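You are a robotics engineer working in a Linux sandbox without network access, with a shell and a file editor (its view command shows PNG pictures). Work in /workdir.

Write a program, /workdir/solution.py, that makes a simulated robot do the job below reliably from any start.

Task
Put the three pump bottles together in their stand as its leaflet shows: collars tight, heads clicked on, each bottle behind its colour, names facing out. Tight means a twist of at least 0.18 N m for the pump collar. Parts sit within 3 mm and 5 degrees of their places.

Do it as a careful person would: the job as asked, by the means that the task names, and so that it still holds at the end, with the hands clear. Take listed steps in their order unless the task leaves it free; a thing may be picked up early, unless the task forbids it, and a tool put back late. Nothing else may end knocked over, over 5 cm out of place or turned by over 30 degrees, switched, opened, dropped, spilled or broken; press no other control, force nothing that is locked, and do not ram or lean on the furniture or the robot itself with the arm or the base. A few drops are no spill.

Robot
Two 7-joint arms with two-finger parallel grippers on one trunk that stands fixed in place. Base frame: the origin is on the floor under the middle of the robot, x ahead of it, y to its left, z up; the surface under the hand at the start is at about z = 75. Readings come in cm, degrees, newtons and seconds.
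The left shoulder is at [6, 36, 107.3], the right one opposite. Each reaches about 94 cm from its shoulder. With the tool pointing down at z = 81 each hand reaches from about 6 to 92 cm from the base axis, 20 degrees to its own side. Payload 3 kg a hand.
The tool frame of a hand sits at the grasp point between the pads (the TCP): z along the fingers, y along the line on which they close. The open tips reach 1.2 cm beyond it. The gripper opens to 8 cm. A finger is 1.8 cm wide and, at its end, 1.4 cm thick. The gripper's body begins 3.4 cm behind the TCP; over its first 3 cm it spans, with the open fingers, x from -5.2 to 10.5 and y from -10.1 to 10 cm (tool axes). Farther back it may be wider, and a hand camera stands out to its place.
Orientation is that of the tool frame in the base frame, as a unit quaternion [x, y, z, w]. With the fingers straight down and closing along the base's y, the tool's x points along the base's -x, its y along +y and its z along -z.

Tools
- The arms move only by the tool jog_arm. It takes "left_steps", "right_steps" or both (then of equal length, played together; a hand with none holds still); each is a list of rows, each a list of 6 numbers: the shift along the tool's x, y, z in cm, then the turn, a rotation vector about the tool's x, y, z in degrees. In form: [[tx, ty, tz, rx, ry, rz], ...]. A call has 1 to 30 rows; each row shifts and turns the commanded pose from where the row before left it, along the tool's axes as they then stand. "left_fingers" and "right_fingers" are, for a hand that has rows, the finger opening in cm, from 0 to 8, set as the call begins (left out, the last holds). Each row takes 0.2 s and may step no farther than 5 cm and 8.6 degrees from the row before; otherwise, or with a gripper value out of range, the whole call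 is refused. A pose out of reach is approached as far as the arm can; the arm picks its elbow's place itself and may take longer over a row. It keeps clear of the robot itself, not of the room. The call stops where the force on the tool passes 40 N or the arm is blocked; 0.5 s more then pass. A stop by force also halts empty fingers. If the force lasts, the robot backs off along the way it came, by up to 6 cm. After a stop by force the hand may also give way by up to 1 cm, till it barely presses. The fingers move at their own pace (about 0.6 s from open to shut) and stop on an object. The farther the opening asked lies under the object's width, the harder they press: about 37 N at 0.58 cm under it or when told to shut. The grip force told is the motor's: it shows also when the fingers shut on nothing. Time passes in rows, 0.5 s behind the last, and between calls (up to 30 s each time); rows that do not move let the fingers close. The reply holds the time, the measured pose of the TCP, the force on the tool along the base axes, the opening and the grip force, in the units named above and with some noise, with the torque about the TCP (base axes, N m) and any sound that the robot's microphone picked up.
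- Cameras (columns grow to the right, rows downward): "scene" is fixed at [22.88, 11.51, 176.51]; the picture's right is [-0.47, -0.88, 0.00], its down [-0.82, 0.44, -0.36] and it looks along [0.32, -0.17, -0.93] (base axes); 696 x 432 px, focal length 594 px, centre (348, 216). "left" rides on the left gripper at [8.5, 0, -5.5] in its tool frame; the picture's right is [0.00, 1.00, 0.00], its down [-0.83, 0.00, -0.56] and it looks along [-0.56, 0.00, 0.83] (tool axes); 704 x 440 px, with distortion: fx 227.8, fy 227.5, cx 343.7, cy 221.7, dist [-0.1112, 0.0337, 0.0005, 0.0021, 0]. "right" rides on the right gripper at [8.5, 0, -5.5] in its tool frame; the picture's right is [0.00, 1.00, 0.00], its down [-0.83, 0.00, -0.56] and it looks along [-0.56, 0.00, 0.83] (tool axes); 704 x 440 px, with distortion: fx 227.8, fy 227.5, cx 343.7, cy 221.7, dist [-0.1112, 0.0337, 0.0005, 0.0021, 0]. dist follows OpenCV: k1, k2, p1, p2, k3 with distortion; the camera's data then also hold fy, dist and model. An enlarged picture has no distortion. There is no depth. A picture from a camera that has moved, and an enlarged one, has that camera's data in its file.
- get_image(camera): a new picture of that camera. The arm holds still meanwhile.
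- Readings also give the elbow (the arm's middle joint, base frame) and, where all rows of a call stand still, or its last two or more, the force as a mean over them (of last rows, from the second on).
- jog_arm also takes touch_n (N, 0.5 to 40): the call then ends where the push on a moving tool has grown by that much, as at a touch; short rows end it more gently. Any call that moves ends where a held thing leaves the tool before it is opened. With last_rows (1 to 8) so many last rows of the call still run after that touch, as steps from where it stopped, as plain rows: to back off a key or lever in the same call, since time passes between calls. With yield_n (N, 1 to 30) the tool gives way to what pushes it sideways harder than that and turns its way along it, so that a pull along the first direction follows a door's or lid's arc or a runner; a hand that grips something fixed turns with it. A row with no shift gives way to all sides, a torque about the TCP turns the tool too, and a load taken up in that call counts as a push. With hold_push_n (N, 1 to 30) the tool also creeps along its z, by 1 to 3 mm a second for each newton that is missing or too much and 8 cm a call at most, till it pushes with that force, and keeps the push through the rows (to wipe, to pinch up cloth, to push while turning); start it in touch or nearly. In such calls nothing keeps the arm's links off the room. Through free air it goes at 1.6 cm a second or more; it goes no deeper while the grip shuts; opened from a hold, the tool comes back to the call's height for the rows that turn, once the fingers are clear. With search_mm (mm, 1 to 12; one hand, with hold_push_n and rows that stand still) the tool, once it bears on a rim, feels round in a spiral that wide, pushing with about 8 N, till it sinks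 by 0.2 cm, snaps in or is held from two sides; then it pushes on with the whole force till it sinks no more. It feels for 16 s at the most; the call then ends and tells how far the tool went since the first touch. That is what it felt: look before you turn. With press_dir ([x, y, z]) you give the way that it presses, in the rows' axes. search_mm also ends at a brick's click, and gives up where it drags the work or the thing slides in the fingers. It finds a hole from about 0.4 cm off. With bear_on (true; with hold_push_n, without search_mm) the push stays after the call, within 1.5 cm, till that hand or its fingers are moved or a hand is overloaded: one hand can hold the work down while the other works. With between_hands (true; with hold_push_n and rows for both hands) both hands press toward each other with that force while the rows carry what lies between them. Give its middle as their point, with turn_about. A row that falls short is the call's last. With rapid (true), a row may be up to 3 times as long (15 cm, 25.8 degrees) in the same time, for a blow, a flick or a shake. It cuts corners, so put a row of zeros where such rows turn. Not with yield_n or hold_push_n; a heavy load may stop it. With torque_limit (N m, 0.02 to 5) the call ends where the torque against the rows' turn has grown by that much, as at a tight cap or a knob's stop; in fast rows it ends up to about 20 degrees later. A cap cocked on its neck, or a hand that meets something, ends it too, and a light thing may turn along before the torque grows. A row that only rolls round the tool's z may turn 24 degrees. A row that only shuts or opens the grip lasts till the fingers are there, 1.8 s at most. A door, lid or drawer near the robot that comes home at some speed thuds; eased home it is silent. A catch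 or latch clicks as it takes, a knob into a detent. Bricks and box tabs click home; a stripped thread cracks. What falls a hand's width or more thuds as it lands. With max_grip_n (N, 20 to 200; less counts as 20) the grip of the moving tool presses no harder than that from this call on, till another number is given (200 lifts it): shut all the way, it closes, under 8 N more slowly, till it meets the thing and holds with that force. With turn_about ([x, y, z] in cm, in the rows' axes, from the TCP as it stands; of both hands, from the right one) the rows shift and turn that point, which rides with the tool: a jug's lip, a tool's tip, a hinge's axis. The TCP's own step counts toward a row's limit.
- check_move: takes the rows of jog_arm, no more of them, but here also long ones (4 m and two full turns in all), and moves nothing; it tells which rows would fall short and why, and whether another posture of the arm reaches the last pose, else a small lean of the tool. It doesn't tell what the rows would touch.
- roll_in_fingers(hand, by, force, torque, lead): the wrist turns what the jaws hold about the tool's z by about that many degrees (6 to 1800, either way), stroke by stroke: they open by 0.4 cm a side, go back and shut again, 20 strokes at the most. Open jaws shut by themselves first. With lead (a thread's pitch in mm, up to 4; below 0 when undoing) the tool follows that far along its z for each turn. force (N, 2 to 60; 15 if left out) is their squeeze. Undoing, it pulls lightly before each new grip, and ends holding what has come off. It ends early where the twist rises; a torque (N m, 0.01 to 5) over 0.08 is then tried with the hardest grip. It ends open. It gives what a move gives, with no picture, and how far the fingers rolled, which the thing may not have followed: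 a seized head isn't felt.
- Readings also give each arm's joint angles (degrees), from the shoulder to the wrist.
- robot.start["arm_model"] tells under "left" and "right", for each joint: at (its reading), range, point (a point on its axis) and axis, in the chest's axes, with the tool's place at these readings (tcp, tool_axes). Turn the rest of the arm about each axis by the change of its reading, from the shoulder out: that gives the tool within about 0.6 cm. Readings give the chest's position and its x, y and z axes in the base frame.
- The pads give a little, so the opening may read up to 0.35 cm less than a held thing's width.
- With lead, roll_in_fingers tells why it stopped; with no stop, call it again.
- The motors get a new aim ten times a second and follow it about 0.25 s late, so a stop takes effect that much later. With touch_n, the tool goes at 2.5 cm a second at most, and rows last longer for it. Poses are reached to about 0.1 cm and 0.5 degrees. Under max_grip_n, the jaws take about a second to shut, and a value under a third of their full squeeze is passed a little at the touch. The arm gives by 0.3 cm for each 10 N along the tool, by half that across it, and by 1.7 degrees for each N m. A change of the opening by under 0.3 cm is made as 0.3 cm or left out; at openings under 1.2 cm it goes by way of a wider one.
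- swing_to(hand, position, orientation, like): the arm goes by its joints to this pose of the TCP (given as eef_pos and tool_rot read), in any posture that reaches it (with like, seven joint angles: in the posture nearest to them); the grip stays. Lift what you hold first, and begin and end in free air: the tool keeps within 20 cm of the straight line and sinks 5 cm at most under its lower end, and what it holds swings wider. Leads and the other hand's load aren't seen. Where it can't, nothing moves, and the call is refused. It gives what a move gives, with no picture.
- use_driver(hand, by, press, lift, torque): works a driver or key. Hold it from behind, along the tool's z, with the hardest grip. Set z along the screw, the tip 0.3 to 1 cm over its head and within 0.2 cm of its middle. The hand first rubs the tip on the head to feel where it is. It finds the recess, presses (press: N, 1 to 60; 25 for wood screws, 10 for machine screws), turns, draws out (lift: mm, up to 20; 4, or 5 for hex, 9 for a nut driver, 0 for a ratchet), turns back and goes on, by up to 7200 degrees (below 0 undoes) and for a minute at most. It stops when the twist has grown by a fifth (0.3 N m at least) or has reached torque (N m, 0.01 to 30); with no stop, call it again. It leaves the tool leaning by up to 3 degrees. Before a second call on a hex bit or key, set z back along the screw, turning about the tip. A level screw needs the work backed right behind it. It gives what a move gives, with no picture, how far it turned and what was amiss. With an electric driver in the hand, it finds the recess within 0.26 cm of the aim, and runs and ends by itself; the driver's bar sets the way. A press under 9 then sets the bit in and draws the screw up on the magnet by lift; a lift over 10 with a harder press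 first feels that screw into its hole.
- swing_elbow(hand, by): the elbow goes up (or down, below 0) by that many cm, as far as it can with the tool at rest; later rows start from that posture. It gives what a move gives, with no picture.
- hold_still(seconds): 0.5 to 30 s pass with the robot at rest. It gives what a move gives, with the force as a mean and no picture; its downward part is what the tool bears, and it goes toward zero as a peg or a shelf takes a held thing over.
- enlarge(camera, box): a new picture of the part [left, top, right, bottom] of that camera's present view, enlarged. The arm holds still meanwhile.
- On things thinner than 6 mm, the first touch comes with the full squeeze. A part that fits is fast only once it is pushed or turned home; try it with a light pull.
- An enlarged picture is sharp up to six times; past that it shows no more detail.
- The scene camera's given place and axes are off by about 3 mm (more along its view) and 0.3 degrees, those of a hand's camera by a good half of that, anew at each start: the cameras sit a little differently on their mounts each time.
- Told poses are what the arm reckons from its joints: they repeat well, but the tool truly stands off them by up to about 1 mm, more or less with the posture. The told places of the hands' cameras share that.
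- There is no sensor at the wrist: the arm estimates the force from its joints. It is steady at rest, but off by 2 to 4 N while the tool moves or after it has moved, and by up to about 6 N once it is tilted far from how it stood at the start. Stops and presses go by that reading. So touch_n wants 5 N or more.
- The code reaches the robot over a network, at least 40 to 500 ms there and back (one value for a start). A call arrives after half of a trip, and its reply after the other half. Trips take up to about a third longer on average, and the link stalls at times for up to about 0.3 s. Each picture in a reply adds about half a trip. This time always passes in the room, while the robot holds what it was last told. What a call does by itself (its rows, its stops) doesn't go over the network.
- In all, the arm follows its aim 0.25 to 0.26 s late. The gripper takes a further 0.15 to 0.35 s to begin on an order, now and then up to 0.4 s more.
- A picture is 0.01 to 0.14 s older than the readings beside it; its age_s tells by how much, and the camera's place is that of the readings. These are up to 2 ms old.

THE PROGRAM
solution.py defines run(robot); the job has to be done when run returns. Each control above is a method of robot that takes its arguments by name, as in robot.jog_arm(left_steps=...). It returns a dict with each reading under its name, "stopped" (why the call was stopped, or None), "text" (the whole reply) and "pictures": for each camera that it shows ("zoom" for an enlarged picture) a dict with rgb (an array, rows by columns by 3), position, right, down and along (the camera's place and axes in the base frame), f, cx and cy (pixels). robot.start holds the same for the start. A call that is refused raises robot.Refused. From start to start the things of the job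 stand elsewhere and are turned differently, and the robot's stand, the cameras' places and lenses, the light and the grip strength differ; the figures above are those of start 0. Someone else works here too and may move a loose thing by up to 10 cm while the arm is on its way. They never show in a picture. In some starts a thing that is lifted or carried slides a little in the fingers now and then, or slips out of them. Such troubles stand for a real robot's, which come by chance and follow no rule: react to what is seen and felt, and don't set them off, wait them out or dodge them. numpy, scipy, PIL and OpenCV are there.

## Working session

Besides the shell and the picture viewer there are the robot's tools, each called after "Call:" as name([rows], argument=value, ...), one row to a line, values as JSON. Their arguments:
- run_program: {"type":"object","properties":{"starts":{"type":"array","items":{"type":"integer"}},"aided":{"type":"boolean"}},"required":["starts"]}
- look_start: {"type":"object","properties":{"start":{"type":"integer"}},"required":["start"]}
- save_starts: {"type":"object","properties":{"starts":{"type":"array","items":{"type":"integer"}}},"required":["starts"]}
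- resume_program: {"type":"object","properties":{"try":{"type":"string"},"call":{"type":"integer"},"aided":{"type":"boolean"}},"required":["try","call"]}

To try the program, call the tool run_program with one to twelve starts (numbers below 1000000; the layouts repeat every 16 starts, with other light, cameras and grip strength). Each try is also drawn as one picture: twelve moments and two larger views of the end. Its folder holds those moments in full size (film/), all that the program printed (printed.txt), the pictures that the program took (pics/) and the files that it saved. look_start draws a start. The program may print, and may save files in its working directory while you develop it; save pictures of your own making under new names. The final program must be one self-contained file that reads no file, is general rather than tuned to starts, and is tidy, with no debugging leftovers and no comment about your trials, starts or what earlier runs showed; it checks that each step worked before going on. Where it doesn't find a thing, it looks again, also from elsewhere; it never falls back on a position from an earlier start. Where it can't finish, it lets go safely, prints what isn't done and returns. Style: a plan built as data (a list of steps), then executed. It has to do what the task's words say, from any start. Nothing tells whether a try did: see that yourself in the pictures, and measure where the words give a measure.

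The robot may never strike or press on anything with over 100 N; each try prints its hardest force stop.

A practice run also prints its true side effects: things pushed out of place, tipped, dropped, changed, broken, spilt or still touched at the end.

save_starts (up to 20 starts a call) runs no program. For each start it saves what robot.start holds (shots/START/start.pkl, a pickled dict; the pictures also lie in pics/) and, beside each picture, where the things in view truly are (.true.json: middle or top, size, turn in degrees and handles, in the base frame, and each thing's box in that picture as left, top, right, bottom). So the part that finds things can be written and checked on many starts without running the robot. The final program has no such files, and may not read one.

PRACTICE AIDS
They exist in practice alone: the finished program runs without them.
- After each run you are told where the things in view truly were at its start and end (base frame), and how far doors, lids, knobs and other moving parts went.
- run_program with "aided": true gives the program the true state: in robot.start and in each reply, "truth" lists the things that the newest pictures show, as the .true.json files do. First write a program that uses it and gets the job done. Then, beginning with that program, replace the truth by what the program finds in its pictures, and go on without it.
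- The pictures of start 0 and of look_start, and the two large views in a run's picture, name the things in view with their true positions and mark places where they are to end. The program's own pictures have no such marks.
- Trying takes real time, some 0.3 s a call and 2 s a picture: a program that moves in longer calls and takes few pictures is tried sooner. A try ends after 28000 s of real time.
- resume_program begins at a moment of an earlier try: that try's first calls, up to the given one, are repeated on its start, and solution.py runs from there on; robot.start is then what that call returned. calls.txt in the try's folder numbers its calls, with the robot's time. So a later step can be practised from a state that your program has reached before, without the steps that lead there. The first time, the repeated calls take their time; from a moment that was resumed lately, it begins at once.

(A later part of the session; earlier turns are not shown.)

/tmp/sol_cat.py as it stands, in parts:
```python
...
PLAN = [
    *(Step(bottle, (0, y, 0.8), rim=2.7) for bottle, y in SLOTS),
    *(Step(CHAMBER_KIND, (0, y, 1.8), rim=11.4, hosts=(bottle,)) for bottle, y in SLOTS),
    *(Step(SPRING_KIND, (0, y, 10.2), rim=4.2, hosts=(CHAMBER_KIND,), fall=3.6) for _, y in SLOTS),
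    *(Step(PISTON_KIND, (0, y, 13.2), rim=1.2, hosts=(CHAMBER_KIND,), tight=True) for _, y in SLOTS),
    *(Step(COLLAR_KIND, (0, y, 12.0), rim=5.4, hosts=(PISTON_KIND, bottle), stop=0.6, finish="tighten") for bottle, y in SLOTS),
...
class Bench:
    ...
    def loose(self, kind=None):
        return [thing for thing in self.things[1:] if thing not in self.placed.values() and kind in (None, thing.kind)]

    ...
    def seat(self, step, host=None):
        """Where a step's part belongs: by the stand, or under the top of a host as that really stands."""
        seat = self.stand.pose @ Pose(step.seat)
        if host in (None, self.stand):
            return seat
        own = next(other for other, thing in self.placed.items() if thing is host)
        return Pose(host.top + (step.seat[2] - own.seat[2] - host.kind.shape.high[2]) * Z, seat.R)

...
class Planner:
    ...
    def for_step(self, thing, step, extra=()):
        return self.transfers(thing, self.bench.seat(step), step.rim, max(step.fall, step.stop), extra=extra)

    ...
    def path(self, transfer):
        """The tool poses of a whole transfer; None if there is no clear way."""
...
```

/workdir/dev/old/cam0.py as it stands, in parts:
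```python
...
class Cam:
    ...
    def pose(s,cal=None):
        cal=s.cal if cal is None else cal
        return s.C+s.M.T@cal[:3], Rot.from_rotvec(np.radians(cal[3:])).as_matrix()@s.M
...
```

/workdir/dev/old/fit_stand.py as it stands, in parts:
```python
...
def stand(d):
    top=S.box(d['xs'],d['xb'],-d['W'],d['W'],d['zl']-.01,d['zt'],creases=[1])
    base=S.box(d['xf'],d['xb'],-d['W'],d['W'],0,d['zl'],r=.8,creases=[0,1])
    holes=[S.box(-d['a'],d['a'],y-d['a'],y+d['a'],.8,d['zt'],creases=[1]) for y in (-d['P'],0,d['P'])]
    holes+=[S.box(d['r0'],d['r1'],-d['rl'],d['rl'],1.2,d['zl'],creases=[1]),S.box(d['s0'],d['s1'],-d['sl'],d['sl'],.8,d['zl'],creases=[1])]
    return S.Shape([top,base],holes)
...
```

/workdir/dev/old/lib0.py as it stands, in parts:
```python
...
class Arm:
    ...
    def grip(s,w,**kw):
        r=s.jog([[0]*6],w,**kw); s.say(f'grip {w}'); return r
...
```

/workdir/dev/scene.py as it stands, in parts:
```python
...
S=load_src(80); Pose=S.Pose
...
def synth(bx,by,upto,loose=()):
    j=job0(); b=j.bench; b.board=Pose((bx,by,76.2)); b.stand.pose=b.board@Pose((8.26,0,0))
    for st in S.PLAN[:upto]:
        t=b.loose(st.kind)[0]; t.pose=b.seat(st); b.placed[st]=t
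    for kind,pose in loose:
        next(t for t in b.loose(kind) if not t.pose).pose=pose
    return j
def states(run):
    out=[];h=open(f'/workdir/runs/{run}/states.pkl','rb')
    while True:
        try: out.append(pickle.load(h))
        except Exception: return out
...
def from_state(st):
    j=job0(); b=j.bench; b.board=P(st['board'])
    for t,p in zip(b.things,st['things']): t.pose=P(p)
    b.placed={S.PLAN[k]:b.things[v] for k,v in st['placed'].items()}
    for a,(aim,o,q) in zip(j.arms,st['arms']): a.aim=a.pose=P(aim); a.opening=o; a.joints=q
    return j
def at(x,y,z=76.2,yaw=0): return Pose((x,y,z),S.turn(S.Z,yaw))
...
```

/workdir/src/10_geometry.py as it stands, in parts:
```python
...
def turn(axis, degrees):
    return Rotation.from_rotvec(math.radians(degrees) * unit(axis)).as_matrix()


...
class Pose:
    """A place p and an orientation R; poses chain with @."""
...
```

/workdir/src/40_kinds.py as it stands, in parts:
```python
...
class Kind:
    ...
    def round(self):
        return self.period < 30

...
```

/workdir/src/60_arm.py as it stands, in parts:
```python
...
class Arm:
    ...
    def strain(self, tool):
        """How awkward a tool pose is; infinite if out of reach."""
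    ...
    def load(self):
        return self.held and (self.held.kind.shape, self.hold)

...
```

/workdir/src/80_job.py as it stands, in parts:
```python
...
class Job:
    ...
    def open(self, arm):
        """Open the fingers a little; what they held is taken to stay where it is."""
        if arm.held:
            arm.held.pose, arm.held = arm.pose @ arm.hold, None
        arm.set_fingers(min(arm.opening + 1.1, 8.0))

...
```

```bash
cd /workdir; sed -n 1,240p src/80_job.py
```

```text
# ---------------------------------------------------------------- doing the job

# Where each hand takes its wide pictures, as x, y (to its own side), yaw and tilt over the board.
SURVEYS = (((4.5, 5, 0, 15), (-5, 13, 0, 20), (4.5, 27, 0, 15), (-5, 37, 0, 20)),
           ((-3, 3, 0, 25), (9, 14, 50, 20), (9, 36, -70, 20), (-6, 46, 50, 20)))
# Sideways offsets for fresh tries at a seat.
NUDGES = ((0, 0, 0), (0, 0, 0), (0.12, 0, 0), (-0.12, 0, 0), (0, 0.12, 0), (0, -0.12, 0))
TOUCH = 6.0
TRIES = 6


def over(tool, points):
    """A tool pose raised until the fingertips are above some points."""
    return raised(tool, max(points[:, 2].max() + 1.5 - lowest([(fingers_at(1.0), tool)]), 1.5))


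def sunk_in(spring, chamber, view):
    """Whether a view from above shows the dark spring deep in the chamber, with the pale wall bare over it."""
    away = unit((chamber.top - view.camera.p) * (1, 1, 0))
    arc = np.array([turn(Z, angle) @ away for angle in range(-50, 51, 10)])
    coil, wall = (np.median(view.sample(view.tints, points)[:, 0]) for points in (spring.top + 0.4 * arc, chamber.top + 0.82 * arc - 0.4 * Z))
    trace("sunk", float(wall), float(coil))
    return wall - coil > 0.7


class Job:
    def __init__(self, robot):
        self.robot = robot
        self.arms = [Arm(robot, side) for side in ("left", "right")]
        self.bench = Bench()
        self.planner = Planner(self.bench, self.arms)
        self.transfers = {}             # how each step's part was brought
        self.fast, self.done = set(), set()
        self.way_back = None            # how the held thing can be put down where it came from

    # ---- getting about

    def park(self, arm):
        if arm.aim.gap(arm.rest)[0] > 1:
            self.follow(arm, arm.rest)
        if arm.wandered:
            arm.limber_up()

    def make_way(self, arm):
        for other in self.arms:
            if other is not arm:
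                self.park(other)

    def travel(self, arm, goal, opening=None):
        self.make_way(arm)
        self.follow(arm, goal, opening)

    def follow(self, arm, goal, opening=None):
        router = self.planner.router(arm, opening or arm.opening, arm.load)
        legs = router.route(arm.aim, goal)
        if legs is None:
            raise Trouble(f"there is no clear way for the {arm.side} arm")
        trace("route", arm.side, [leg[-1].p.round(1).tolist() for leg in legs], round(heading(goal)))
        for leg in legs:
            pace = np.clip(2 * router.room(leg, 2.3), 1.2, 3.0 if arm.held else 4.5)
            arm.go(*leg[1:], pace=pace, fingers=opening if leg is legs[-1] else None)

    def choose(self, transfers):
        """The first of some transfers that has a clear path which its arm can follow."""
        for arm in self.arms:
            if arm.wandered:
                self.park(arm)
        for transfer in islice(transfers, 30):
            if path := self.planner.path(transfer):
                self.make_way(transfer.grasp.arm)
                if transfer.grasp.arm.can_follow(path):
                    return transfer
        return None

    # ---- looking

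    def get_ready(self):
        """Calibrate the cameras and find the board."""
        for arm in self.arms:
            arm.go(at_level(arm.aim, max(arm.aim.p[2], 112)), fingers=8.0)
        for x, y in ((48, 22), (58, 20), (42, 28)):
            views = []
            for arm in self.arms:
                arm.go(hand_at((x, y * arm.sign, 112), tilt=15))
                arm.calibrated = arm.calibrated or arm.calibrate()
                views.append(arm.enlarge((40, 0, 664, 390)))
            self.bench.board, quality = find_board(views)
            trace("board", self.bench.board, quality)
            if quality > 0.7 and all(arm.calibrated for arm in self.arms):
                return
        if quality < 0.5:
            raise Trouble("the board with the parts was not found")

    def survey(self, thorough=False):
        """Look over the whole table, and from more sides if a thing is still missing."""
        views = []
        for spots in SURVEYS:
            for arm in sorted(self.arms, key=lambda arm: -arm.aim.gap(arm.rest)[0]):
                for x, y, yaw, tilt in spots:
                    pose = self.bench.board @ hand_at((x, y * arm.sign, 28), yaw * arm.sign, tilt)
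                    while np.linalg.norm(arm.wrist(pose)) > 68 and pose.p[0] > 35:
                        pose = pose.shifted(-X)
                    if self.planner.router(arm, 8.0).route(arm.aim, pose):
                        self.travel(arm, pose, 8.0)
                        views.append(arm.enlarge((88, 0, 600, 320)))
            if spots is SURVEYS[-1] or not thorough:
                self.bench.update(views)
                if all(thing.pose for thing in self.bench.things):
                    return

    def inspect(self, arm, hover, points, opening=None):
        """Two close pictures: from a step aside, as nearly over the points as may be, and from the hover pose.

        What the hand holds is measured anew on the way.
        """
        router = self.planner.router(arm, opening or arm.opening, arm.load)
        back, across = unit(hover.R[:, 0] * (-1, -1, 0)), unit(hover.R[:, 1] * (1, 1, 0))
        asides = [hover.shifted(by + rise * Z) for by in (6 * back, 3.5 * back, 5 * across, -5 * across, -4 * back) for rise in (1.5, 4)]
        aside = next((pose for pose in asides if np.linalg.norm(arm.wrist(pose)) < 70 and arm.strain(pose) < math.inf
                      and router.room([pose], 1.5) > 1.0 and router.room([hover, pose], 0.5) > 0.15), raised(hover, 2))
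        views, glances = [], []
        for pose in (aside, hover):
            self.travel(arm, pose, opening)
            arm.go(pose)
            views.append(arm.look_at(points))
            glances += [arm.glance()] if arm.held else []
        if arm.held:
            self.refit_hold(arm, glances)
        return [view.behind([(arm.held.kind.shape, view.camera @ arm.mount.inverse() @ arm.hold)] if arm.held else []) for view in views]

    def relocate(self, thing, views, reach=0.5, level=0.25, lean=4.0):
        """Fit a thing anew in close pictures. Tells whether they bear it out."""
        kind = thing.kind
        views = [view.behind(self.bench.bodies([thing]) + self.bench.fixtures()) for view in views]
        spin = 0 if kind.round else 3
        pose = locate(kind.shape, [thing.pose], views, (reach, reach, level), (0.3, 0.3, 0.3, lean, lean, spin), tries=4)
        if pose.lean < 5:
            pose = refine(kind.shape, Pose(pose.p, turn(Z, pose.yaw)), views, (0.2, 0.2, 0.2, 0.7, 0.7, spin), reaches=(5, 3, 2.5))
        quality = support(kind.shape, pose, views[-1:]), support(kind.shape, pose, views)
        trace("relocated", kind.name, pose, "moved", pose.p - thing.pose.p, np.array(quality), compare(kind, pose))
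        sketch(views, [(kind.shape, pose)], kind.name)
        if min(quality) > 0.5:
            self.bench.move(thing, pose)
        return min(quality) > 0.5

    def refit_hold(self, arm, views):
        """Measure how the held thing sits in the fingers; it may have slid or swung."""
        shape, pads = arm.held.kind.shape, Pose((0, 0, 0.6))
        spread = (0.08, 0.04, 0.08, 1.0, 1.5, 0.0 if arm.held.kind.round else 2.5)
        kept = refine(shape, arm.hold, views, spread, frame=pads)
        swung = [arm.hold.turned(Y, angle, pads.p) for angle in np.arange(-15, 16, 3 if shape.radius < 4 else 1.5)]
        slid = locate(shape, swung, views, (0.5, 0, 1.0), (0.2, 0.04, 0.2, 1.5, 1.5, spread[5]))
        qualities = [support(shape, hold, views) for hold in (kept, slid)]
        hold = slid if qualities[0] < 0.6 and qualities[1] > qualities[0] + 0.15 else kept
        trace("hold", arm.held.kind.name, "kept", kept.p - arm.hold.p, arm.hold.gap(kept)[1], "slid", slid.p - arm.hold.p, arm.hold.gap(slid)[1], np.array(qualities), compare(arm.held.kind, arm.pose @ hold))
        sketch(views, [(shape, hold)], "held " + arm.held.kind.name)
        if max(qualities) < 0.45:
            raise Trouble(f"the {arm.held.kind.name} does not sit in the fingers as it should")
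        arm.hold = hold

    # ---- taking and letting go

    def take(self, grasp):
        """Find a thing exactly, and close the fingers on it."""
        arm, thing = grasp.arm, grasp.thing
        views = self.inspect(arm, grasp.hover, margin(thing.points, 1.0), grasp.opening)
        if not self.relocate(thing, views, reach=0.8):
            self.miss(thing, f"the {thing.kind.name} is not where it was")
        if self.planner.router(arm, grasp.opening).room([grasp.tool, grasp.hover], 0.3) < -0.1:
            raise Trouble(f"there is no room to take the {thing.kind.name}")
        tool = grasp.tool if thing.pose.lean > 5 else grasp.upright_tool
        arm.go(at_level(tool, grasp.hover.p[2]), pace=1.5)
        met = all(arm.go(tool, pace=0.5, touch=TOUCH + more) and arm.pose.p[2] > tool.p[2] + 0.25 for more in (0, 1))
        if met or not arm.settle(tool):
            raise Trouble(f"the fingers met something at the {thing.kind.name}")
        arm.set_fingers(0.0)
        trace("gripped", thing.kind.name, arm.opening, arm.force)
        if not grasp.grip.fits(arm.opening):
            self.miss(thing, f"the fingers did not get the {thing.kind.name}")

    def miss(self, thing, why):
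        if thing in self.bench.loose():
            self.bench.lose(thing)
        raise Trouble(why)

    def lift(self, grasp):
        arm, thing = grasp.arm, grasp.thing
        lifted = self.planner.lifted(arm, arm.aim, (thing.kind.shape, grasp.hold), [thing])
        self.way_back = Transfer(grasp, thing.pose, Pose(), rim=lifted.p[2] - arm.aim.p[2] - 2.5)
        arm.held, arm.hold, thing.pose = thing, grasp.hold, None
        arm.go(lifted, pace=1.0)

    def open(self, arm):
        """Open the fingers a little; what they held is taken to stay where it is."""
        if arm.held:
            arm.held.pose, arm.held = arm.pose @ arm.hold, None
        arm.set_fingers(min(arm.opening + 1.1, 8.0))

    def set_down(self, transfer):
        """Lower the held thing onto a transfer's goal and let it go."""
        arm, thing, spot = transfer.grasp.arm, transfer.grasp.thing, transfer.goal
        self.travel(arm, transfer.tool(spot, transfer.rim + 3, arm.hold))
        with suppress(Trouble):
            self.refit_hold(arm, [arm.glance()])
        arm.settle(transfer.tool(spot, transfer.rim + transfer.height + 1, arm.hold), arm.hold.p)
        arm.go(transfer.tool(spot, transfer.height - 0.15, arm.hold), pace=0.3, touch=TOUCH)
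        self.open(arm)
        thing.pose = tidied(thing.kind, at_level(thing.pose, spot.p[2]))
        arm.go(over(arm.aim, thing.points), pace=0.8)

    def stage(self, thing, step, extra=()):
        """Set a thing down where it is better placed for its step."""
        transfer = self.choose(self.planner.stagings(thing, step, extra))
        if transfer is None:
            self.miss(thing, f"neither hand can take the {thing.kind.name}")
        trace("stage", thing.kind.name, thing.pose, "to", transfer.goal, transfer.grasp.arm.side, transfer.grasp.grip.cost)
        self.take(transfer.grasp)
        self.lift(transfer.grasp)
        self.set_down(transfer)

    def clear_way(self, step):
        """Move aside the loose parts that would be shut in before their turn comes."""
        bench = self.bench
        for thing in bench.loose():
            own = [other for other in PLAN if other.kind is thing.kind and other not in bench.placed][-1]
            coming = [(other.kind.shape, bench.seat(other)) for other in PLAN[:PLAN.index(own)]
                      if other not in bench.placed and other.kind is not thing.kind]
            if thing.pose and coming and Obstacles(coming).clearance([thing.body], 12) < 12:
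                if self.planner.handiness(thing, coming) > self.planner.handiness(thing) + 1.1:
                    self.stage(thing, own, coming)

    # ---- putting a part in its place

    def seat_points(self, step):
        """What a close picture of a step's seat should hold."""
        rim = raised(self.bench.seat(step), step.rim)
        return margin(rim.p[None], 2.5) if step.hosts else margin(rim(step.kind.shape.points * (1, 1, 0)), 2.0)
```

```bash
cd /workdir; sed -n 241,470p src/80_job.py; cat dev/rec.py dev/scene.py dev/tools.py dev/sum.py lg.sh dev/ed.py
```

```text
    def find_hosts(self, step, views):
        for host in self.bench.hosts(step):
            if not self.relocate(host, views, lean=0.3 if host is self.bench.stand else 2.0):
                self.done -= {other for other, thing in self.bench.placed.items() if thing is host}
                raise Trouble(f"the {host.kind.name} is not where it was")

    def insert(self, transfer, step):
        """Lower the held part into its seat, looking and aiming anew whenever it meets a rim."""
        arm, bench = transfer.grasp.arm, self.bench
        hosts = bench.hosts(step)
        for nudge in NUDGES:
            views = self.inspect(arm, transfer.tool(bench.seat(step, hosts[0]), step.rim + 3, arm.hold), self.seat_points(step))
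            self.find_hosts(step, views)
            first, last = (bench.seat(step, host).shifted(nudge) for host in (hosts[0], hosts[-1]))
            arm.go(transfer.tool(first, step.rim + 1.5, arm.hold), pace=1.0)
            if arm.settle(transfer.tool(first, step.rim + 0.3, arm.hold), arm.hold.p):
                if self.push_in(arm, step, last) if step.tight else self.lower(transfer, step, first, last):
                    bench.placed[step] = arm.held
                    arm.held.pose, arm.held = arm.pose @ arm.hold, None
                    return
            arm.go(at_level(arm.aim, transfer.tool(first, step.rim + 3, arm.hold).p[2]), pace=0.8)
        raise Trouble(f"the {step.kind.name} would not go in")

    def lower(self, transfer, step, first, last):
        """Lower a part along its guides until it touches. Tells whether it got deep enough."""
        arm, end = transfer.grasp.arm, max(step.stop, transfer.height)
        inside = max(step.rim - 0.6, end)
        way = [(first, inside), (last, max(inside - 0.8, end)), (last, end - (0.0 if transfer.height or step.stop > 0.8 else 0.15))]
        arm.go(*(transfer.tool(seat, height, arm.hold) for seat, height in way), pace=0.4, touch=TOUCH)
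        height = arm.pose(arm.hold.p)[2] - last.p[2]
        trace("inserted", step.kind.name, "height", height, "end", end, arm.force, compare(step.kind, arm.pose @ arm.hold))
        return height < end + 0.3

    def push_in(self, arm, step, seat):
        """Press a tight part home, unless it bears on the rim. Tells whether it went in."""
        for force in arm.press(0.15, 27):
            height = arm.pose(arm.hold.p)[2] - seat.p[2]
            if force > 6 and height > step.rim - 0.2 or force > 12 and height < 0.05:
                break
        trace("inserted", step.kind.name, "height", height, "force", force, compare(step.kind, arm.pose @ arm.hold))
        arm.ease()
        return height < step.rim - 0.2

    def bring(self, step):
        """Take a part for a step, by way of a free spot if need be, and lower it into its seat."""
        for _ in range(4):
            things = sorted((thing for thing in self.bench.loose(step.kind) if thing.pose), key=lambda thing: -thing.pose.p[1])
            if not things:
                raise Trouble(f"no {step.kind.name} was found")
            for thing in things:
                if transfer := self.choose(self.planner.for_step(thing, step)):
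                    trace("transfer", thing.kind.name, thing.pose, transfer.grasp.arm.side, "cost", transfer.grasp.grip.cost, "open", transfer.grasp.opening, "height", transfer.height)
                    self.take(transfer.grasp)
                    self.transfers[step] = transfer
                    self.lift(transfer.grasp)
                    return self.insert(transfer, step)
            self.stage(things[0], step)
        raise Trouble(f"the {step.kind.name} could not be brought to its place")

    def tighten(self, arm, step):
        """Screw the collar down, measure the twist that it bears, and turn the bottle back square."""
        seat = self.bench.seat(step, self.bench.hosts(step)[-1])
        home = hand_at(seat(COLLAR_KIND.grips[0].tool.p), heading(arm.aim))
        self.open(arm)
        for turns in range(6):
            arm.settle(raised(home, max(step.stop - 0.2 * turns, 0)))
            stop = arm.read(self.robot.roll_in_fingers(hand=arm.side, by=240, force=25, torque=0.28, lead=3))
            arm.aim = arm.pose
            trace("rolled", stop, arm.pose.p, heading(arm.pose), arm.text[-120:].replace("\n", " | "), compare(step.kind, seat))
            if stop:
                break
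        for _ in range(3):
            arm.settle(home)
            slack = arm.torque[2]
            arm.set_fingers(0.0)
            for _ in range(20):
                pose = arm.aim.turned(Z, -2)
                arm.go(pose, pose, pose)
                if arm.torque[2] - slack > 0.33:
                    break
            loaded = arm.torque[2]
            self.open(arm)
            trace("twist", _, slack, loaded, arm.torque[2], compare(step.kind, seat))
            if loaded - arm.torque[2] > 0.22:
                self.fast.add(step)
                arm.settle(home)
                arm.set_fingers(0.0)
                arm.go(arm.aim.turned(Z, 4.5), pace=0.5)
                return
        raise Trouble("the collar does not get tight")

    def click_on(self, arm, step):
        """Press the head straight down until it snaps onto the stem."""
        for force in arm.press(0.12, 31):
            if "snap" in arm.text or force > 31:
                self.fast.add(step)
                break
        arm.ease()

    def vantage(self, step):
        """An arm and a tool pose from which to look at a placed part: from right above, if there is room."""
        thing, grasp = self.bench.placed[step], self.transfers[step].grasp
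        points = np.vstack([thing.points, self.bench.hosts(step)[-1].points])
        above = over(hand_at(thing.top), points)
        for arm in sorted(self.arms, key=lambda arm: arm is not grasp.arm):
            if arm.strain(above.shifted(3.5 * X + 1.5 * Z)) < math.inf and self.planner.router(arm, arm.opening).room([above], 1) > 0.5:
                return arm, above
        return grasp.arm, over(grasp.tool, points)

    def check(self, step):
        """Look at a placed part. Tells how far it is off its seat: in cm, in lean and in turn."""
        bench, thing, transfer = self.bench, self.bench.placed[step], self.transfers[step]
        arm, host = transfer.grasp.arm, bench.hosts(step)[-1]
        thing.pose = bench.seat(step, host) @ transfer.spin
        if arm.aim.gap(transfer.grasp.tool)[0] < 5:
            arm.go(over(arm.aim, np.vstack([thing.points, host.points])), pace=0.8)
        arm, hover = self.vantage(step)
        views = self.inspect(arm, hover, np.vstack([self.seat_points(step), thing.top]))
        if step.finish == "tighten":
            views.insert(0, arm.look_at(np.vstack([bench.stand.points, host.points])))
            self.relocate(bench.stand, views[:1], level=0, lean=0.3)
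        self.relocate(host, views, lean=0.3 if host is bench.stand else 2.0)
        thing.pose = bench.seat(step, host) @ transfer.spin
        if not (sunk_in(thing, host, views[0]) if step.kind is SPRING_KIND else self.relocate(thing, views, level=max(min(step.rim, 1.5), 0.7))):
            bench.lose(thing)
            self.fast.discard(step)
            raise Trouble(f"the {step.kind.name} is not seen in its place")
        off = bench.seat(step, host).inverse() @ thing.pose
        turned = bench.stand.pose.inverse() @ (host if step.finish == "tighten" else thing).pose
        spin = 0.0 if step.kind.round and not step.finish else wrap(turned.yaw, 90 if step.finish == "tighten" else step.kind.period)
        trace("CHECK", str(step), off, "spin", spin)
        return float(np.linalg.norm(off.p)), off.lean, spin

    def do(self, step):
        """Carry out a step and see that it worked; a part that is fast but turned is set square."""
        if step not in self.bench.placed:
            self.clear_way(step)
            self.bring(step)
            arm = self.transfers[step].grasp.arm
            if step.finish:
                FINISHES[step.finish](self, arm, step)
            self.open(arm)
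        for _ in range(4):
            distance, lean, spin = self.check(step)
            seated = distance < 0.45 and lean < 4.5 and (not step.finish or step in self.fast)
            if seated and abs(spin) < 3.5:
                return
            if not step.finish:
                del self.bench.placed[step]
                raise Trouble(f"the {step.kind.name} does not sit in its place")
            grasp = self.transfers[step].grasp
            self.take(grasp)
            if seated:
                grasp.arm.go(grasp.arm.aim.turned(Z, -spin, grasp.thing.pose.p), pace=0.5)
            else:
                FINISHES[step.finish](self, grasp.arm, step)
            self.open(grasp.arm)
        raise Trouble(f"the {step.kind.name} does not sit in its place")

    # ---- when things go wrong

    def let_go(self):
        """Put back what is still held, and open the fingers."""
        for arm in self.arms:
            if arm.held and self.way_back.grasp.grip.fits(arm.opening):
                with suppress(Trouble):
                    self.set_down(self.way_back)
            if arm.held or arm.gripping:
                arm.held = None
                self.open(arm)

    def recover(self, step, thorough):
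        """Free the hands and look over the table; a part that slipped out over its seat is looked for there first."""
        self.let_go()
        transfer = self.transfers.get(step)
        if transfer and not transfer.grasp.thing.pose and step not in self.bench.placed:
            if np.linalg.norm((transfer.grasp.arm.pose(transfer.grasp.hold.p) - self.bench.seat(step).p)[:2]) < 1.5:
                self.bench.placed[step] = transfer.grasp.thing
                with suppress(Trouble):
                    self.check(step)
        self.survey(thorough)

    def work(self, plan):
        """Do the steps in their order, trying each anew after trouble."""
        troubles, unsure = dict.fromkeys(plan, 0), True
        while step := next((step for step in plan if step not in self.done), None):
            try:
                trace("STEP", str(step))
                if unsure:
                    self.recover(step, thorough=troubles[step] > 1)
                if not self.bench.stand.pose:
                    raise Trouble("the stand was not found")
                self.do(step)
                self.done.add(step)
                unsure = False
            except Trouble as trouble:
                print(f"{step}: {trouble}")
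                trace("TROUBLE", str(step), trouble)
                troubles[step], unsure = troubles[step] + 1, True
                if troubles[step] == TRIES:
                    return

    def retire(self):
        self.let_go()
        for arm in sorted(self.arms, key=lambda arm: -arm.aim.gap(arm.rest)[0]):
            with suppress(Trouble):
                self.park(arm)


FINISHES = {"tighten": Job.tighten, "click on": Job.click_on}


def run(robot):
    job = Job(robot)
    try:
        job.get_ready()
        job.work(PLAN)
        job.retire()
    except Trouble as trouble:
        print(trouble)
    left = [str(step) for step in PLAN if step not in job.done]
    print("Not done: " + ", ".join(left) if left else "All steps are done.")


# ---- development harness (not part of the final program)
import pickle as _pickle, sys as _sys, time as _time, traceback as _tb
class _Rec:
    def __init__(s,robot):
        s._r=robot; s.start=robot.start; s.Refused=robot.Refused; s._f=open('replies.pkl','wb'); s.n=0; s.truth=robot.start.get('truth'); s._dump('start',{},robot.start)
    def _dump(s,name,kw,r):
        q=dict(r); q['pictures']={k:{a:b for a,b in v.items() if a!='rgb'} for k,v in r.get('pictures',{}).items()}
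        _pickle.dump((name,kw,q),s._f); s._f.flush()
    def __getattr__(s,name):
        def call(**kw):
            r=getattr(s._r,name)(**kw); s.n+=1; s._dump(name,kw,r); _STATE['n']=s.n; _STATE['t']=r.get('time_s',_STATE['t'])
            if r.get('truth') is not None: _STATE['truth']=r['truth']
            if name=='enlarge': _STATE['pic']+=1
            return r
        return call
_STATE=dict(n=0,t=0,truth=[],pic=0)
_LOG=None
def trace(*a):
    global _LOG
    if _LOG is None: _LOG=open('log.txt','w',buffering=1)
    np.set_printoptions(precision=2,suppress=True,linewidth=200,legacy='1.25')
    print(f"[{_STATE['n']} p{_STATE['pic']} {_STATE['t']:.0f}s]",*[f'{x:.2f}' if isinstance(x,float) else (f'<{x.p} yaw {x.yaw:.1f} lean {x.lean:.1f}>' if isinstance(x,Pose) else x) for x in a],file=_LOG)
_run=run
def run(robot):
    t=_time.process_time()
    try: _run(_Rec(robot))
    except Exception:
        trace(_tb.format_exc()); raise
    trace('cpu',_time.process_time()-t)
_NAMES={'amber bottle':'refill bottle','cream bottle':'refill bottle','blue bottle':'refill bottle','drip tray':'drip tray','name strip':'name strip'}
def compare(kind,pose):
    c=pose(kind.shape.middle); tt=[t for t in _STATE['truth'] or [] if t['name']==_NAMES.get(kind.name,'pump '+kind.name)]
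    if not tt: return ''
    t=min(tt,key=lambda t:np.linalg.norm(c-t['centre'])); e=c-t['centre']
    return f"[vs truth {e.round(2)} yaw {t['yaw']+90:.0f} tilt {t['tilt']}]" if np.linalg.norm(e)<3 else ''
def sketch(views,items,label):
    ims=[]
    for v in views[-2:]:
        im=np.clip(v.rgb[...,::-1]*min(2.5,130/v.rgb.mean()),0,255).astype(np.uint8).copy()
        for shape,pose in items:
            e=edges_of(shape,pose,v,9)
            for p,o in zip(e.pixels,e.outline): cv2.circle(im,tuple((p*16).round().astype(int)),22,(0,0,255) if o else (0,255,0),-1,cv2.LINE_AA,4)
        ims.append(cv2.resize(im,(704,440)))
    _STATE['k']=_STATE.get('k',0)+1
    cv2.imwrite(f"k{_STATE['k']:03d}_p{_STATE['pic']}_{label.replace(' ','_')}.jpg",np.hstack(ims),[1,80])
_view_init=View.__init__
def _vi(s,picture,camera,screens=()):
    _view_init(s,picture,camera,screens); s.index=picture.get('index',_STATE['pic'])
View.__init__=_vi
def _shape_id(sh):
    for k,v in globals().items():
        if v is sh and k.isupper(): return k
    for k,v in enumerate(FIXTURES):
        if v is sh: return f'FIXTURES[{k}]'
    return f'fingers_at({2*sh.solids[0].points[:,1].min():.1f})'
def _P(p): return None if p is None else (p.p.copy(),p.R.copy())
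def _B(bs): return [(_shape_id(s),_P(p)) for s,p in bs]
def _V(vs): return [dict(index=v.index,camera=_P(v.camera),screens=_B(v.screens)) for v in vs]
_CASES=[]
def _case(**k):
    if not _CASES: _CASES.append(open('cases.pkl','wb'))
    k['truth']=_STATE['truth']; k['n']=_STATE['n']; _pickle.dump(k,_CASES[0]); _CASES[0].flush()
_relocate=Job.relocate
def _rl(s,thing,views,**kw):
    _case(what='relocate',kind=thing.kind.name,pose=_P(thing.pose),views=_V(views),others=_B(s.bench.bodies([thing])+s.bench.fixtures()),kw=kw,caller=_sys._getframe(1).f_code.co_name)
    return _relocate(s,thing,views,**kw)
Job.relocate=_rl
_refit=Job.refit_hold
def _rf(s,arm,view,**k):
    _case(what='hold',kind=arm.held.kind.name,hold=_P(arm.hold),nominal=_P(s.way_back.grasp.hold),tool=_P(arm.pose),mount=_P(arm.mount),views=_V(view),opening=arm.opening,own=True)
    return _refit(s,arm,view,**k)
Job.refit_hold=_rf
_SF=[]
def _state(job,tag):
    b=job.bench
    if not _SF: _SF.append(open('states.pkl','wb'))
    _pickle.dump(dict(tag=tag,n=_STATE['n'],board=_P(b.board),things=[_P(t.pose) for t in b.things],placed={PLAN.index(k):b.things.index(t) for k,t in b.placed.items()},
        arms=[(_P(a.aim),a.opening,a.joints) for a in job.arms]),_SF[0]); _SF[0].flush()
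_do=Job.do
def _do2(s,step):
    _state(s,('do',PLAN.index(step)))
    try: return _do(s,step)
    except Trouble as t:
        _state(s,('trouble',PLAN.index(step),str(t))); raise
Job.do=_do2
import sys,pickle; sys.path.insert(0,'/workdir/dev')
from tools import *
S=load_src(80); Pose=S.Pose
class Fake:
    class Refused(Exception): pass
    def __init__(s):
        s.start=pickle.load(open('/workdir/runs/022_start32/replies.pkl','rb'))[2]
        for k in('left','right'): s.start['pictures'][k]['rgb']=np.zeros((440,704,3))
    def check_move(s,**k): return {'text':''}
def job0():
    j=S.Job(Fake())
    for a in j.arms: a.aim=a.pose=a.rest; a.opening=8.0
    return j
def synth(bx,by,upto,loose=()):
    j=job0(); b=j.bench; b.board=Pose((bx,by,76.2)); b.stand.pose=b.board@Pose((8.26,0,0))
    for st in S.PLAN[:upto]:
        t=b.loose(st.kind)[0]; t.pose=b.seat(st); b.placed[st]=t
    for kind,pose in loose:
        next(t for t in b.loose(kind) if not t.pose).pose=pose
    return j
def states(run):
    out=[];h=open(f'/workdir/runs/{run}/states.pkl','rb')
    while True:
        try: out.append(pickle.load(h))
        except Exception: return out
def P(x): return None if x is None else Pose(*x)
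def from_state(st):
    j=job0(); b=j.bench; b.board=P(st['board'])
    for t,p in zip(b.things,st['things']): t.pose=P(p)
    b.placed={S.PLAN[k]:b.things[v] for k,v in st['placed'].items()}
    for a,(aim,o,q) in zip(j.arms,st['arms']): a.aim=a.pose=P(aim); a.opening=o; a.joints=q
    return j
def at(x,y,z=76.2,yaw=0): return Pose((x,y,z),S.turn(S.Z,yaw))
def why(j,thing,step):
    pl=j.planner; goal=j.bench.seat(step)
    for arm in j.arms:
        for g in thing.kind.grips:
            if g.cost>=3: continue
            pk=pl.ranked(arm,g,thing.kind.likenesses(thing.pose)); pt=pl.ranked(arm,g,thing.kind.likenesses(goal))
            gr=pl.grasps(arm,thing,g) if pk else []; rl=list(S.islice(pl.releases(arm,thing,g,goal,step.rim,max(step.fall,step.stop)),2)) if pt else []
            print(arm.side,'cost %.1f'%g.cost,g.tool.p.round(1),'picks',[round(c,1) for c,_ in pk[:2]],'puts',[round(c,1) for c,_ in pt[:2]],'grasps',len(gr),'releases',[round(h,1) for _,h in rl])
import json,glob,os,sys
import numpy as np, cv2
np.set_printoptions(precision=3, suppress=True, linewidth=170)
def load_src(upto=99):
    g={'__name__':'sol'}
    import types; m=types.ModuleType('sol'); sys.modules['sol']=m
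    src=''.join(open(f).read() for f in sorted(glob.glob('/workdir/src/*.py')) if int(os.path.basename(f)[:2])<=upto)
    open('/tmp/sol_cat.py','w').write(src)
    m.trace=m.sketch=m.compare=lambda *a:None
    exec(compile(src,'/tmp/sol_cat.py','exec'),m.__dict__); return m
def pic(path):
    d=json.load(open(path[:-4]+'.json')); d['rgb']=cv2.imread(path)[...,::-1].copy(); return d
def draw(S,view,items,gain=1.0,up=1):
    im=np.clip(view.rgb[...,::-1]*gain,0,255).astype(np.uint8).copy()
    if up!=1: im=cv2.resize(im,None,fx=up,fy=up,interpolation=cv2.INTER_CUBIC)
    for shape,pose in items:
        e=S.edges_of(shape,pose,view)
        for p,o in zip(e.pixels,e.outline):
            cv2.circle(im,tuple((((p+.5)*up-.5)*16).round().astype(int)),14,(0,0,255) if o else (0,255,0),-1,cv2.LINE_AA,4)
    return im
def sheet(ims,out,cols=2,scale=1):
    h=max(i.shape[0] for i in ims);w=max(i.shape[1] for i in ims);rows=-(-len(ims)//cols)
    s=np.zeros((h*rows,w*cols,3),np.uint8)
    for k,i in enumerate(ims): s[k//cols*h:k//cols*h+i.shape[0],k%cols*w:k%cols*w+i.shape[1]]=i
    if scale!=1: s=cv2.resize(s,None,fx=scale,fy=scale,interpolation=cv2.INTER_AREA)
    cv2.imwrite(out,s)
import pickle
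def replies(run):
    out=[];f=open(f'/workdir/runs/{run}/replies.pkl','rb'); zs=iter(sorted(glob.glob(f'/workdir/runs/{run}/pics/*_zoom.png'),key=lambda p:int(os.path.basename(p).split('_')[0])))
    while True:
        try: name,kw,r=pickle.load(f)
        except (EOFError,pickle.UnpicklingError): break
        if name=='enlarge': r['pictures']['zoom']['path']=next(zs,None)
        out.append((name,kw,r))
    return out
def loaded(r):
    z=dict(r['pictures']['zoom']); z['rgb']=cv2.imread(z['path'])[...,::-1].copy(); return z
import sys,re,glob
for run in sorted(glob.glob(f'/workdir/runs/{sys.argv[1]}*')):
    L=open(run+'/log.txt').read().split('\n'); out=[]; cur=None
    for l in L:
        if '] STEP' in l: cur=[l.split('STEP ')[1].replace('put in the ','').replace('tighten the ','').replace('click on the ','').replace(' bottle','').replace(' (left)','L').replace(' (middle)','M').replace(' (right)','R'),0,'']; out.append(cur)
        elif cur is None: continue
        elif '] inserted' in l: cur[1]+=1
        elif '] stage' in l: cur[2]+=' STAGE'
        elif '] CHECK' in l:
            m=re.search(r'<\[(.*?)\] yaw \S+ lean (\S+)> spin (\S+)',l); v=[float(x) for x in m[1].split()]; d=sum(x*x for x in v)**.5
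            if d>0.22 or float(m[2])>2.5 or abs(float(m[3]))>2.5: cur[2]+=f' d{d:.2f}/l{m[2]}/s{float(m[3]):.0f}'
        elif '] TROUBLE' in l: cur[2]+=' !'+l.split(']')[0][1:].split()[0]+' '+re.sub(r'^.*?TROUBLE (put in|tighten|click on) the \w+( bottle| tray| strip)?( \(\w+\))? ','',l)[:45]
    print(run.split('/')[-1],L[-2][:40],'; '.join(f"{a}{'x%d'%b if b>1 else ''}{c}" for a,b,c in out if b>1 or c)[:int(sys.argv[2]) if len(sys.argv)>2 else 600])
#!/bin/bash
# lg.sh run [pattern]: the trace without routes and settles
grep -v -E '\] (route|settled|press) ' runs/$1/log.txt | grep -E "${2:-.}" | sed -e 's/stopped in row/row/; s/the force on the tool changed by as much as was asked; the c/TOUCH/' | cut -c1-${W:-210}
def sub(path, old, new, cnt=1):
    path='/workdir/src/'+path if '/' not in path else path
    s=open(path).read()
    assert s.count(old)>=1, (path, old)
    assert cnt==0 or s.count(old)==1, ('ambiguous',path,old)
    open(path,'w').write(s.replace(old,new))
def between(path, a, b, new):
    """replace from marker a up to (not including) marker b"""
    path='/workdir/src/'+path if '/' not in path else path
    s=open(path).read(); i=s.index(a); j=s.index(b,i+1) if b else len(s)
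    open(path,'w').write(s[:i]+new+s[j:])
```

```bash
cd /workdir; cat > /tmp/t1.py <<'E'
from scene import *
import time
for run in ('022_start32','022_start34','022_start36','022_start37'):
    st=[s for s in states(run) if s['tag'][:2]==('do',18)][0]
    j=from_state(st); 
    for k in (18,19):
        step=S.PLAN[k]; th=j.bench.loose(step.kind)[0]
        print(run,step,th.pose.p,round(th.pose.yaw),'stand',j.bench.stand.pose.p)
        t=time.time(); n=0
        for tr in S.islice(j.planner.for_step(th,step),10):
            p=j.planner.path(tr); print('  ',tr.grasp.arm.side,tr.grasp.grip.cost,tr.grasp.opening,tr.height,bool(p))
            if p: break
        print(time.time()-t)
        th.pose=j.bench.seat(step); j.bench.placed[step]=th
E
./py /tmp/t1.py
```

```text
Traceback (most recent call last):
  File "/tmp/t1.py", line 4, in <module>
    st=[s for s in states(run) if s['tag'][:2]==('do',18)][0]
                   ~~~~~~^^^^^
  File "/workdir/dev/scene.py", line 22, in states
    out=[];h=open(f'/workdir/runs/{run}/states.pkl','rb')
             ~~~~^^^^^^^^^^^^^^^^^^^^^^^^^^^^^^^^^^^^^^^^
FileNotFoundError: [Errno 2] No such file or directory: '/workdir/runs/022_start32/states.pkl'
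```

```bash
cd /workdir; ls shots shots/0 pics | head -60; python3 - <<'E'
import json,glob
f=glob.glob('/workdir/shots/0/*true.json')+glob.glob('/workdir/shots/0/*/*true.json');print(f)
d=json.load(open(f[0])); 
print(type(d)); 
for t in (d if isinstance(d,list) else d.get('things',[]))[:30]: print(t)
E
for r in 32 34 36 37; do ./lg.sh 022_start$r 'found (drip|name|stand)|board' | head -5; done
```

```text
pics:

shots:
0
1
10
11
12
13
14
15
2
3
4
5
6
7
8
9

shots/0:
pics
start.pkl
['/workdir/shots/0/pics/000_scene.true.json', '/workdir/shots/0/pics/000_right.true.json', '/workdir/shots/0/pics/000_left.true.json']
<class 'dict'>
{'name': 'refill bottle', 'centre': [66.0, 8.5, 82.4], 'size': [5.2, 5.2, 12.4], 'yaw': -90.0, 'tilt': 0, 'foot_top_z': [76.2, 88.6], 'box': [223, 173, 267, 228]}
{'name': 'pump chamber', 'centre': [66.0, -26.5, 82.5], 'size': [2.6, 2.6, 12.6], 'yaw': -90.0, 'tilt': 0, 'foot_top_z': [76.2, 88.8], 'box': [415, 93, 430, 120]}
{'name': 'pump spring', 'centre': [51.9, 2.8, 77.7], 'size': [1.3, 1.2, 3.0], 'yaw': -165.0, 'tilt': 0, 'foot_top_z': [76.2, 79.2], 'box': [309, 255, 318, 267]}
{'name': 'pump piston', 'centre': [56.8, 5.5, 78.3], 'size': [1.4, 1.4, 4.2], 'yaw': -48.0, 'tilt': 0, 'foot_top_z': [76.2, 80.4], 'box': [283, 238, 292, 251]}
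{'name': 'refill bottle', 'centre': [66.0, 16.9, 82.4], 'size': [5.2, 5.2, 12.4], 'yaw': -86.0, 'tilt': 0, 'foot_top_z': [76.2, 88.6]}
{'name': 'pump chamber', 'centre': [66.0, -34.0, 82.5], 'size': [2.6, 2.6, 12.6], 'yaw': -90.0, 'tilt': 0, 'foot_top_z': [76.2, 88.8], 'box': [451, 80, 462, 103]}
{'name': 'pump spring', 'centre': [41.2, 20.8, 77.7], 'size': [1.3, 1.2, 3.0], 'yaw': 23.0, 'tilt': 0, 'foot_top_z': [76.2, 79.2], 'box': [240, 362, 250, 372]}
{'name': 'pump piston', 'centre': [40.6, 17.7, 78.3], 'size': [1.4, 1.4, 4.2], 'yaw': -146.0, 'tilt': 0, 'foot_top_z': [76.2, 80.4], 'box': [259, 356, 269, 366]}
{'name': 'refill bottle', 'centre': [65.5, 26.5, 82.4], 'size': [5.2, 5.2, 12.4], 'yaw': -82.0, 'tilt': 0, 'foot_top_z': [76.2, 88.6]}
{'name': 'pump chamber', 'centre': [66.0, -41.5, 82.5], 'size': [2.6, 2.6, 12.6], 'yaw': -90.0, 'tilt': 0, 'foot_top_z': [76.2, 88.8]}
{'name': 'pump spring', 'centre': [60.6, 16.4, 77.7], 'size': [1.3, 1.2, 3.0], 'yaw': 20.0, 'tilt': 0, 'foot_top_z': [76.2, 79.2]}
{'name': 'pump piston', 'centre': [48.1, 5.2, 78.3], 'size': [1.4, 1.4, 4.2], 'yaw': -31.0, 'tilt': 0, 'foot_top_z': [76.2, 80.4], 'box': [307, 280, 316, 292]}
{'name': 'drip tray', 'centre': [46.5, -10.5, 77.0], 'size': [19.0, 2.8, 1.7], 'yaw': -54.0, 'tilt': 0, 'foot_top_z': [76.2, 77.9], 'box': [365, 204, 424, 305]}
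{'name': 'name strip', 'centre': [43.5, 16.0, 77.6], 'size': [20.0, 0.4, 2.8], 'yaw': -90.0, 'tilt': 0, 'foot_top_z': [76.2, 79.0], 'box': [208, 309, 320, 372]}
{'name': 'pump collar', 'centre': [57.0, -26.5, 77.6], 'size': [3.5, 3.5, 2.8], 'yaw': -90.0, 'tilt': 0, 'foot_top_z': [76.2, 79.0], 'box': [431, 156, 451, 177]}
{'name': 'pump head', 'centre': [47.1, -26.5, 77.2], 'size': [2.6, 5.3, 2.1], 'yaw': -90.0, 'tilt': 0, 'foot_top_z': [76.2, 78.3], 'box': [459, 195, 481, 222]}
[8 p4 5s] board <[55.43 -8.98 76.3 ] yaw -0.1 lean 0.0> 0.87
[26 p12 29s] found stand [(0.77, [63.7, -9.0, 76.1], 0), (0.11, [74.5, -14.7, 74.8], 1)]
[26 p12 29s] found drip tray [(0.69, [46.3, -10.6, 76.1], 3), (0.42, [44.7, 16.5, 77.5], 87)]
[26 p12 29s] found name strip [(0.64, [43.2, 16.1, 76.2], 3), (0.47, [33.1, 35.1, 75.6], 102)]
[1007 p184 1341s] found drip tray [(0.56, [46.8, -10.4, 76.7], 39), (0.37, [34.5, 35.2, 75.3], 12)]
[8 p4 6s] board <[50.44 -3.9  76.28] yaw 0.0 lean 0.0> 0.86
[26 p12 31s] found stand [(0.77, [58.7, -4.0, 76.4], 1), (0.09, [69.5, -9.5, 75.0], 1)]
[26 p12 31s] found drip tray [(0.75, [42.0, -1.3, 76.4], 5), (0.43, [29.6, 39.2, 76.9], 102)]
[26 p12 31s] found name strip [(0.69, [38.3, 21.0, 76.5], 3), (0.47, [31.0, 39.6, 75.2], 78)]
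[979 p171 1500s] found drip tray [(0.37, [41.4, 3.3, 76.3], 5), (0.37, [42.6, -5.9, 76.1], 7)]
[8 p4 6s] board <[ 65.39 -14.7   76.19] yaw 0.0 lean 0.0> 0.85
[26 p12 33s] found stand [(0.75, [73.7, -14.1, 76.2], 0), (0.07, [62.3, -16.6, 76.7], 0)]
[26 p12 33s] found drip tray [(0.73, [50.0, -19.4, 76.0], 1), (0.43, [44.4, 29.4, 75.1], 12)]
[26 p12 33s] found name strip [(0.56, [53.4, 11.0, 76.2], 1), (0.49, [45.8, 36.8, 74.8], 78)]
[997 p179 1461s] found drip tray [(0.59, [50.5, -19.4, 76.6], 24), (0.41, [44.6, 32.4, 76.9], 102)]
[8 p4 5s] board <[50.5   1.18 76.21] yaw -0.0 lean 0.0> 0.84
[26 p12 24s] found stand [(0.75, [58.7, 1.1, 76.3], 1), (0.08, [69.3, -5.1, 75.0], 1)]
[26 p12 24s] found drip tray [(0.6, [35.6, -3.3, 77.0], 44), (0.44, [29.6, 43.2, 76.7], 103)]
[26 p12 24s] found name strip [(0.59, [38.3, 26.0, 76.4], 3), (0.5, [28.2, 43.1, 75.6], 103)]
[1009 p175 1344s] found drip tray [(0.58, [34.6, -3.3, 76.4], 19), (0.43, [29.6, 45.3, 76.8], 102)]
```

```bash
cd /workdir; cat >> dev/scene.py <<'E'
import json
def truth(n):
    d=json.load(open(f'/workdir/shots/{n%16}/pics/000_scene.true.json')); return d['things']
def layout(n,upto=0):
    """a job with the true layout n, steps before `upto` done"""
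    T=truth(n); ch=[t for t in T if t['name']=='pump chamber']; c=np.mean([t['centre'] for t in ch],0)
    bx,by=c[0]-10.5,c[1]+25; loose=[]; bott=[S.AMBER,S.CREAM,S.BLUE]
    K={'pump chamber':S.CHAMBER_KIND,'pump spring':S.SPRING_KIND,'pump piston':S.PISTON_KIND,'drip tray':S.TRAY_KIND,'name strip':S.STRIP_KIND}
    for t in T:
        k=bott.pop(0) if t['name']=='refill bottle' else K.get(t['name'])
        if k:
            R=S.turn(S.Z,t['yaw']+90)@S.turn(S.Y,t['tilt']); loose.append((k,Pose(np.array(t['centre'])-R@k.shape.middle,R)))
    for i in(-1,0,1):
        loose+=[(S.COLLAR_KIND,at(bx+1.5,by-25+7.5*i)),(S.HEAD_KIND,at(bx-7,by-25+7.5*i))]
    used=[st.kind for st in S.PLAN[:upto]]; keep=[]
    for k,p in loose:
        if k in used: used.remove(k)
        else: keep.append((k,p))
    return synth(bx,by,upto,keep)
E
cat > /tmp/t1.py <<'E'
from scene import *
import time
for n in range(16):
    j=layout(n,18); out=[]
    for k in (18,19):
        step=S.PLAN[k]; th=j.bench.loose(step.kind)[0]
        t=time.time(); got=None
        for i,tr in enumerate(S.islice(j.planner.for_step(th,step),30)):
            p=j.planner.path(tr)
            if p: got=(i,tr.grasp.arm.side,round(tr.grasp.grip.cost,1),tr.grasp.opening,round(tr.height,1),round(tr.grasp.arm.strain(tr.grasp.tool),1),round(tr.grasp.arm.strain(p[-1]),1)); break
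        out.append(f'{th.pose.p[:2].round()} y{th.pose.yaw:.0f} l{th.pose.lean:.0f} {got} {time.time()-t:.1f}s')
        th.pose=j.bench.seat(step); j.bench.placed[step]=th
    print(n,j.bench.stand.pose.p[:2].round(),*out)
E
./py /tmp/t1.py
```

```text
0 [64. -9.] [ 46. -10.] y36 l0 (0, 'right', 0.0, 1.8, np.float64(0.0), 0.5, np.float64(0.7)) 0.1s [44. 16.] y0 l0 None 0.0s
1 [74. -9.] [54. -6.] y30 l0 None 0.0s [54. 16.] y0 l0 None 0.0s
2 [59. -4.] [42. -1.] y-172 l0 None 0.0s [38. 21.] y0 l0 None 0.0s
3 [64. -4.] [44. -6.] y40 l0 None 0.0s [44. 21.] y0 l0 None 0.0s
4 [ 74. -14.] [ 50. -19.] y-1 l0 None 0.0s [54. 11.] y0 l0 None 0.0s
5 [59.  1.] [35. -3.] y-5 l0 (0, 'left', 0.0, 1.8, np.float64(0.0), np.float64(0.6), np.float64(1.4)) 0.1s [38. 26.] y0 l0 (0, 'left', 0.0, 2.0, np.float64(0.0), 0.4, np.float64(1.1)) 0.1s
6 [74.  1.] [56.  1.] y0 l0 None 0.0s [54. 26.] y0 l0 None 0.0s
7 [59.  1.] [39. -0.] y-14 l0 (0, 'left', 0.0, 1.8, np.float64(0.0), np.float64(0.6), np.float64(1.4)) 0.1s [38. 26.] y0 l0 (0, 'left', 0.0, 2.0, np.float64(0.0), 0.4, np.float64(1.1)) 0.1s
8 [69. -9.] [ 56. -13.] y4 l0 (0, 'right', 0.0, 1.8, np.float64(0.0), 0.4, np.float64(1.3)) 0.1s [48. 16.] y0 l0 None 0.0s
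9 [ 64. -14.] [ 44. -18.] y-157 l0 (0, 'right', 0.0, 1.8, np.float64(0.0), 0.5, 0.4) 0.1s [44. 11.] y0 l0 None 0.0s
10 [54. -4.] [36. -4.] y0 l0 None 0.0s [34. 21.] y0 l0 (0, 'left', 0.0, 2.0, np.float64(0.0), 0.4, np.float64(1.5)) 0.1s
11 [54.  1.] [39.  3.] y-170 l0 (0, 'left', 0.0, 1.8, np.float64(0.0), np.float64(0.4), np.float64(0.9)) 0.2s [34. 26.] y0 l0 (0, 'left', 0.0, 2.0, np.float64(0.0), 0.4, np.float64(0.5)) 0.1s
12 [59. -4.] [39. -8.] y167 l0 None 0.0s [38. 21.] y0 l0 None 0.0s
13 [59. -4.] [41. -7.] y-28 l0 None 0.0s [38. 21.] y0 l0 None 0.0s
14 [64.  1.] [40.  1.] y9 l0 None 0.0s [44. 26.] y0 l0 (0, 'left', 0.5, 2.0, np.float64(0.0), 0.4, np.float64(1.4)) 0.1s
15 [59. -4.] [33. -7.] y3 l26 None 0.0s [38. 21.] y0 l0 None 0.0s
```

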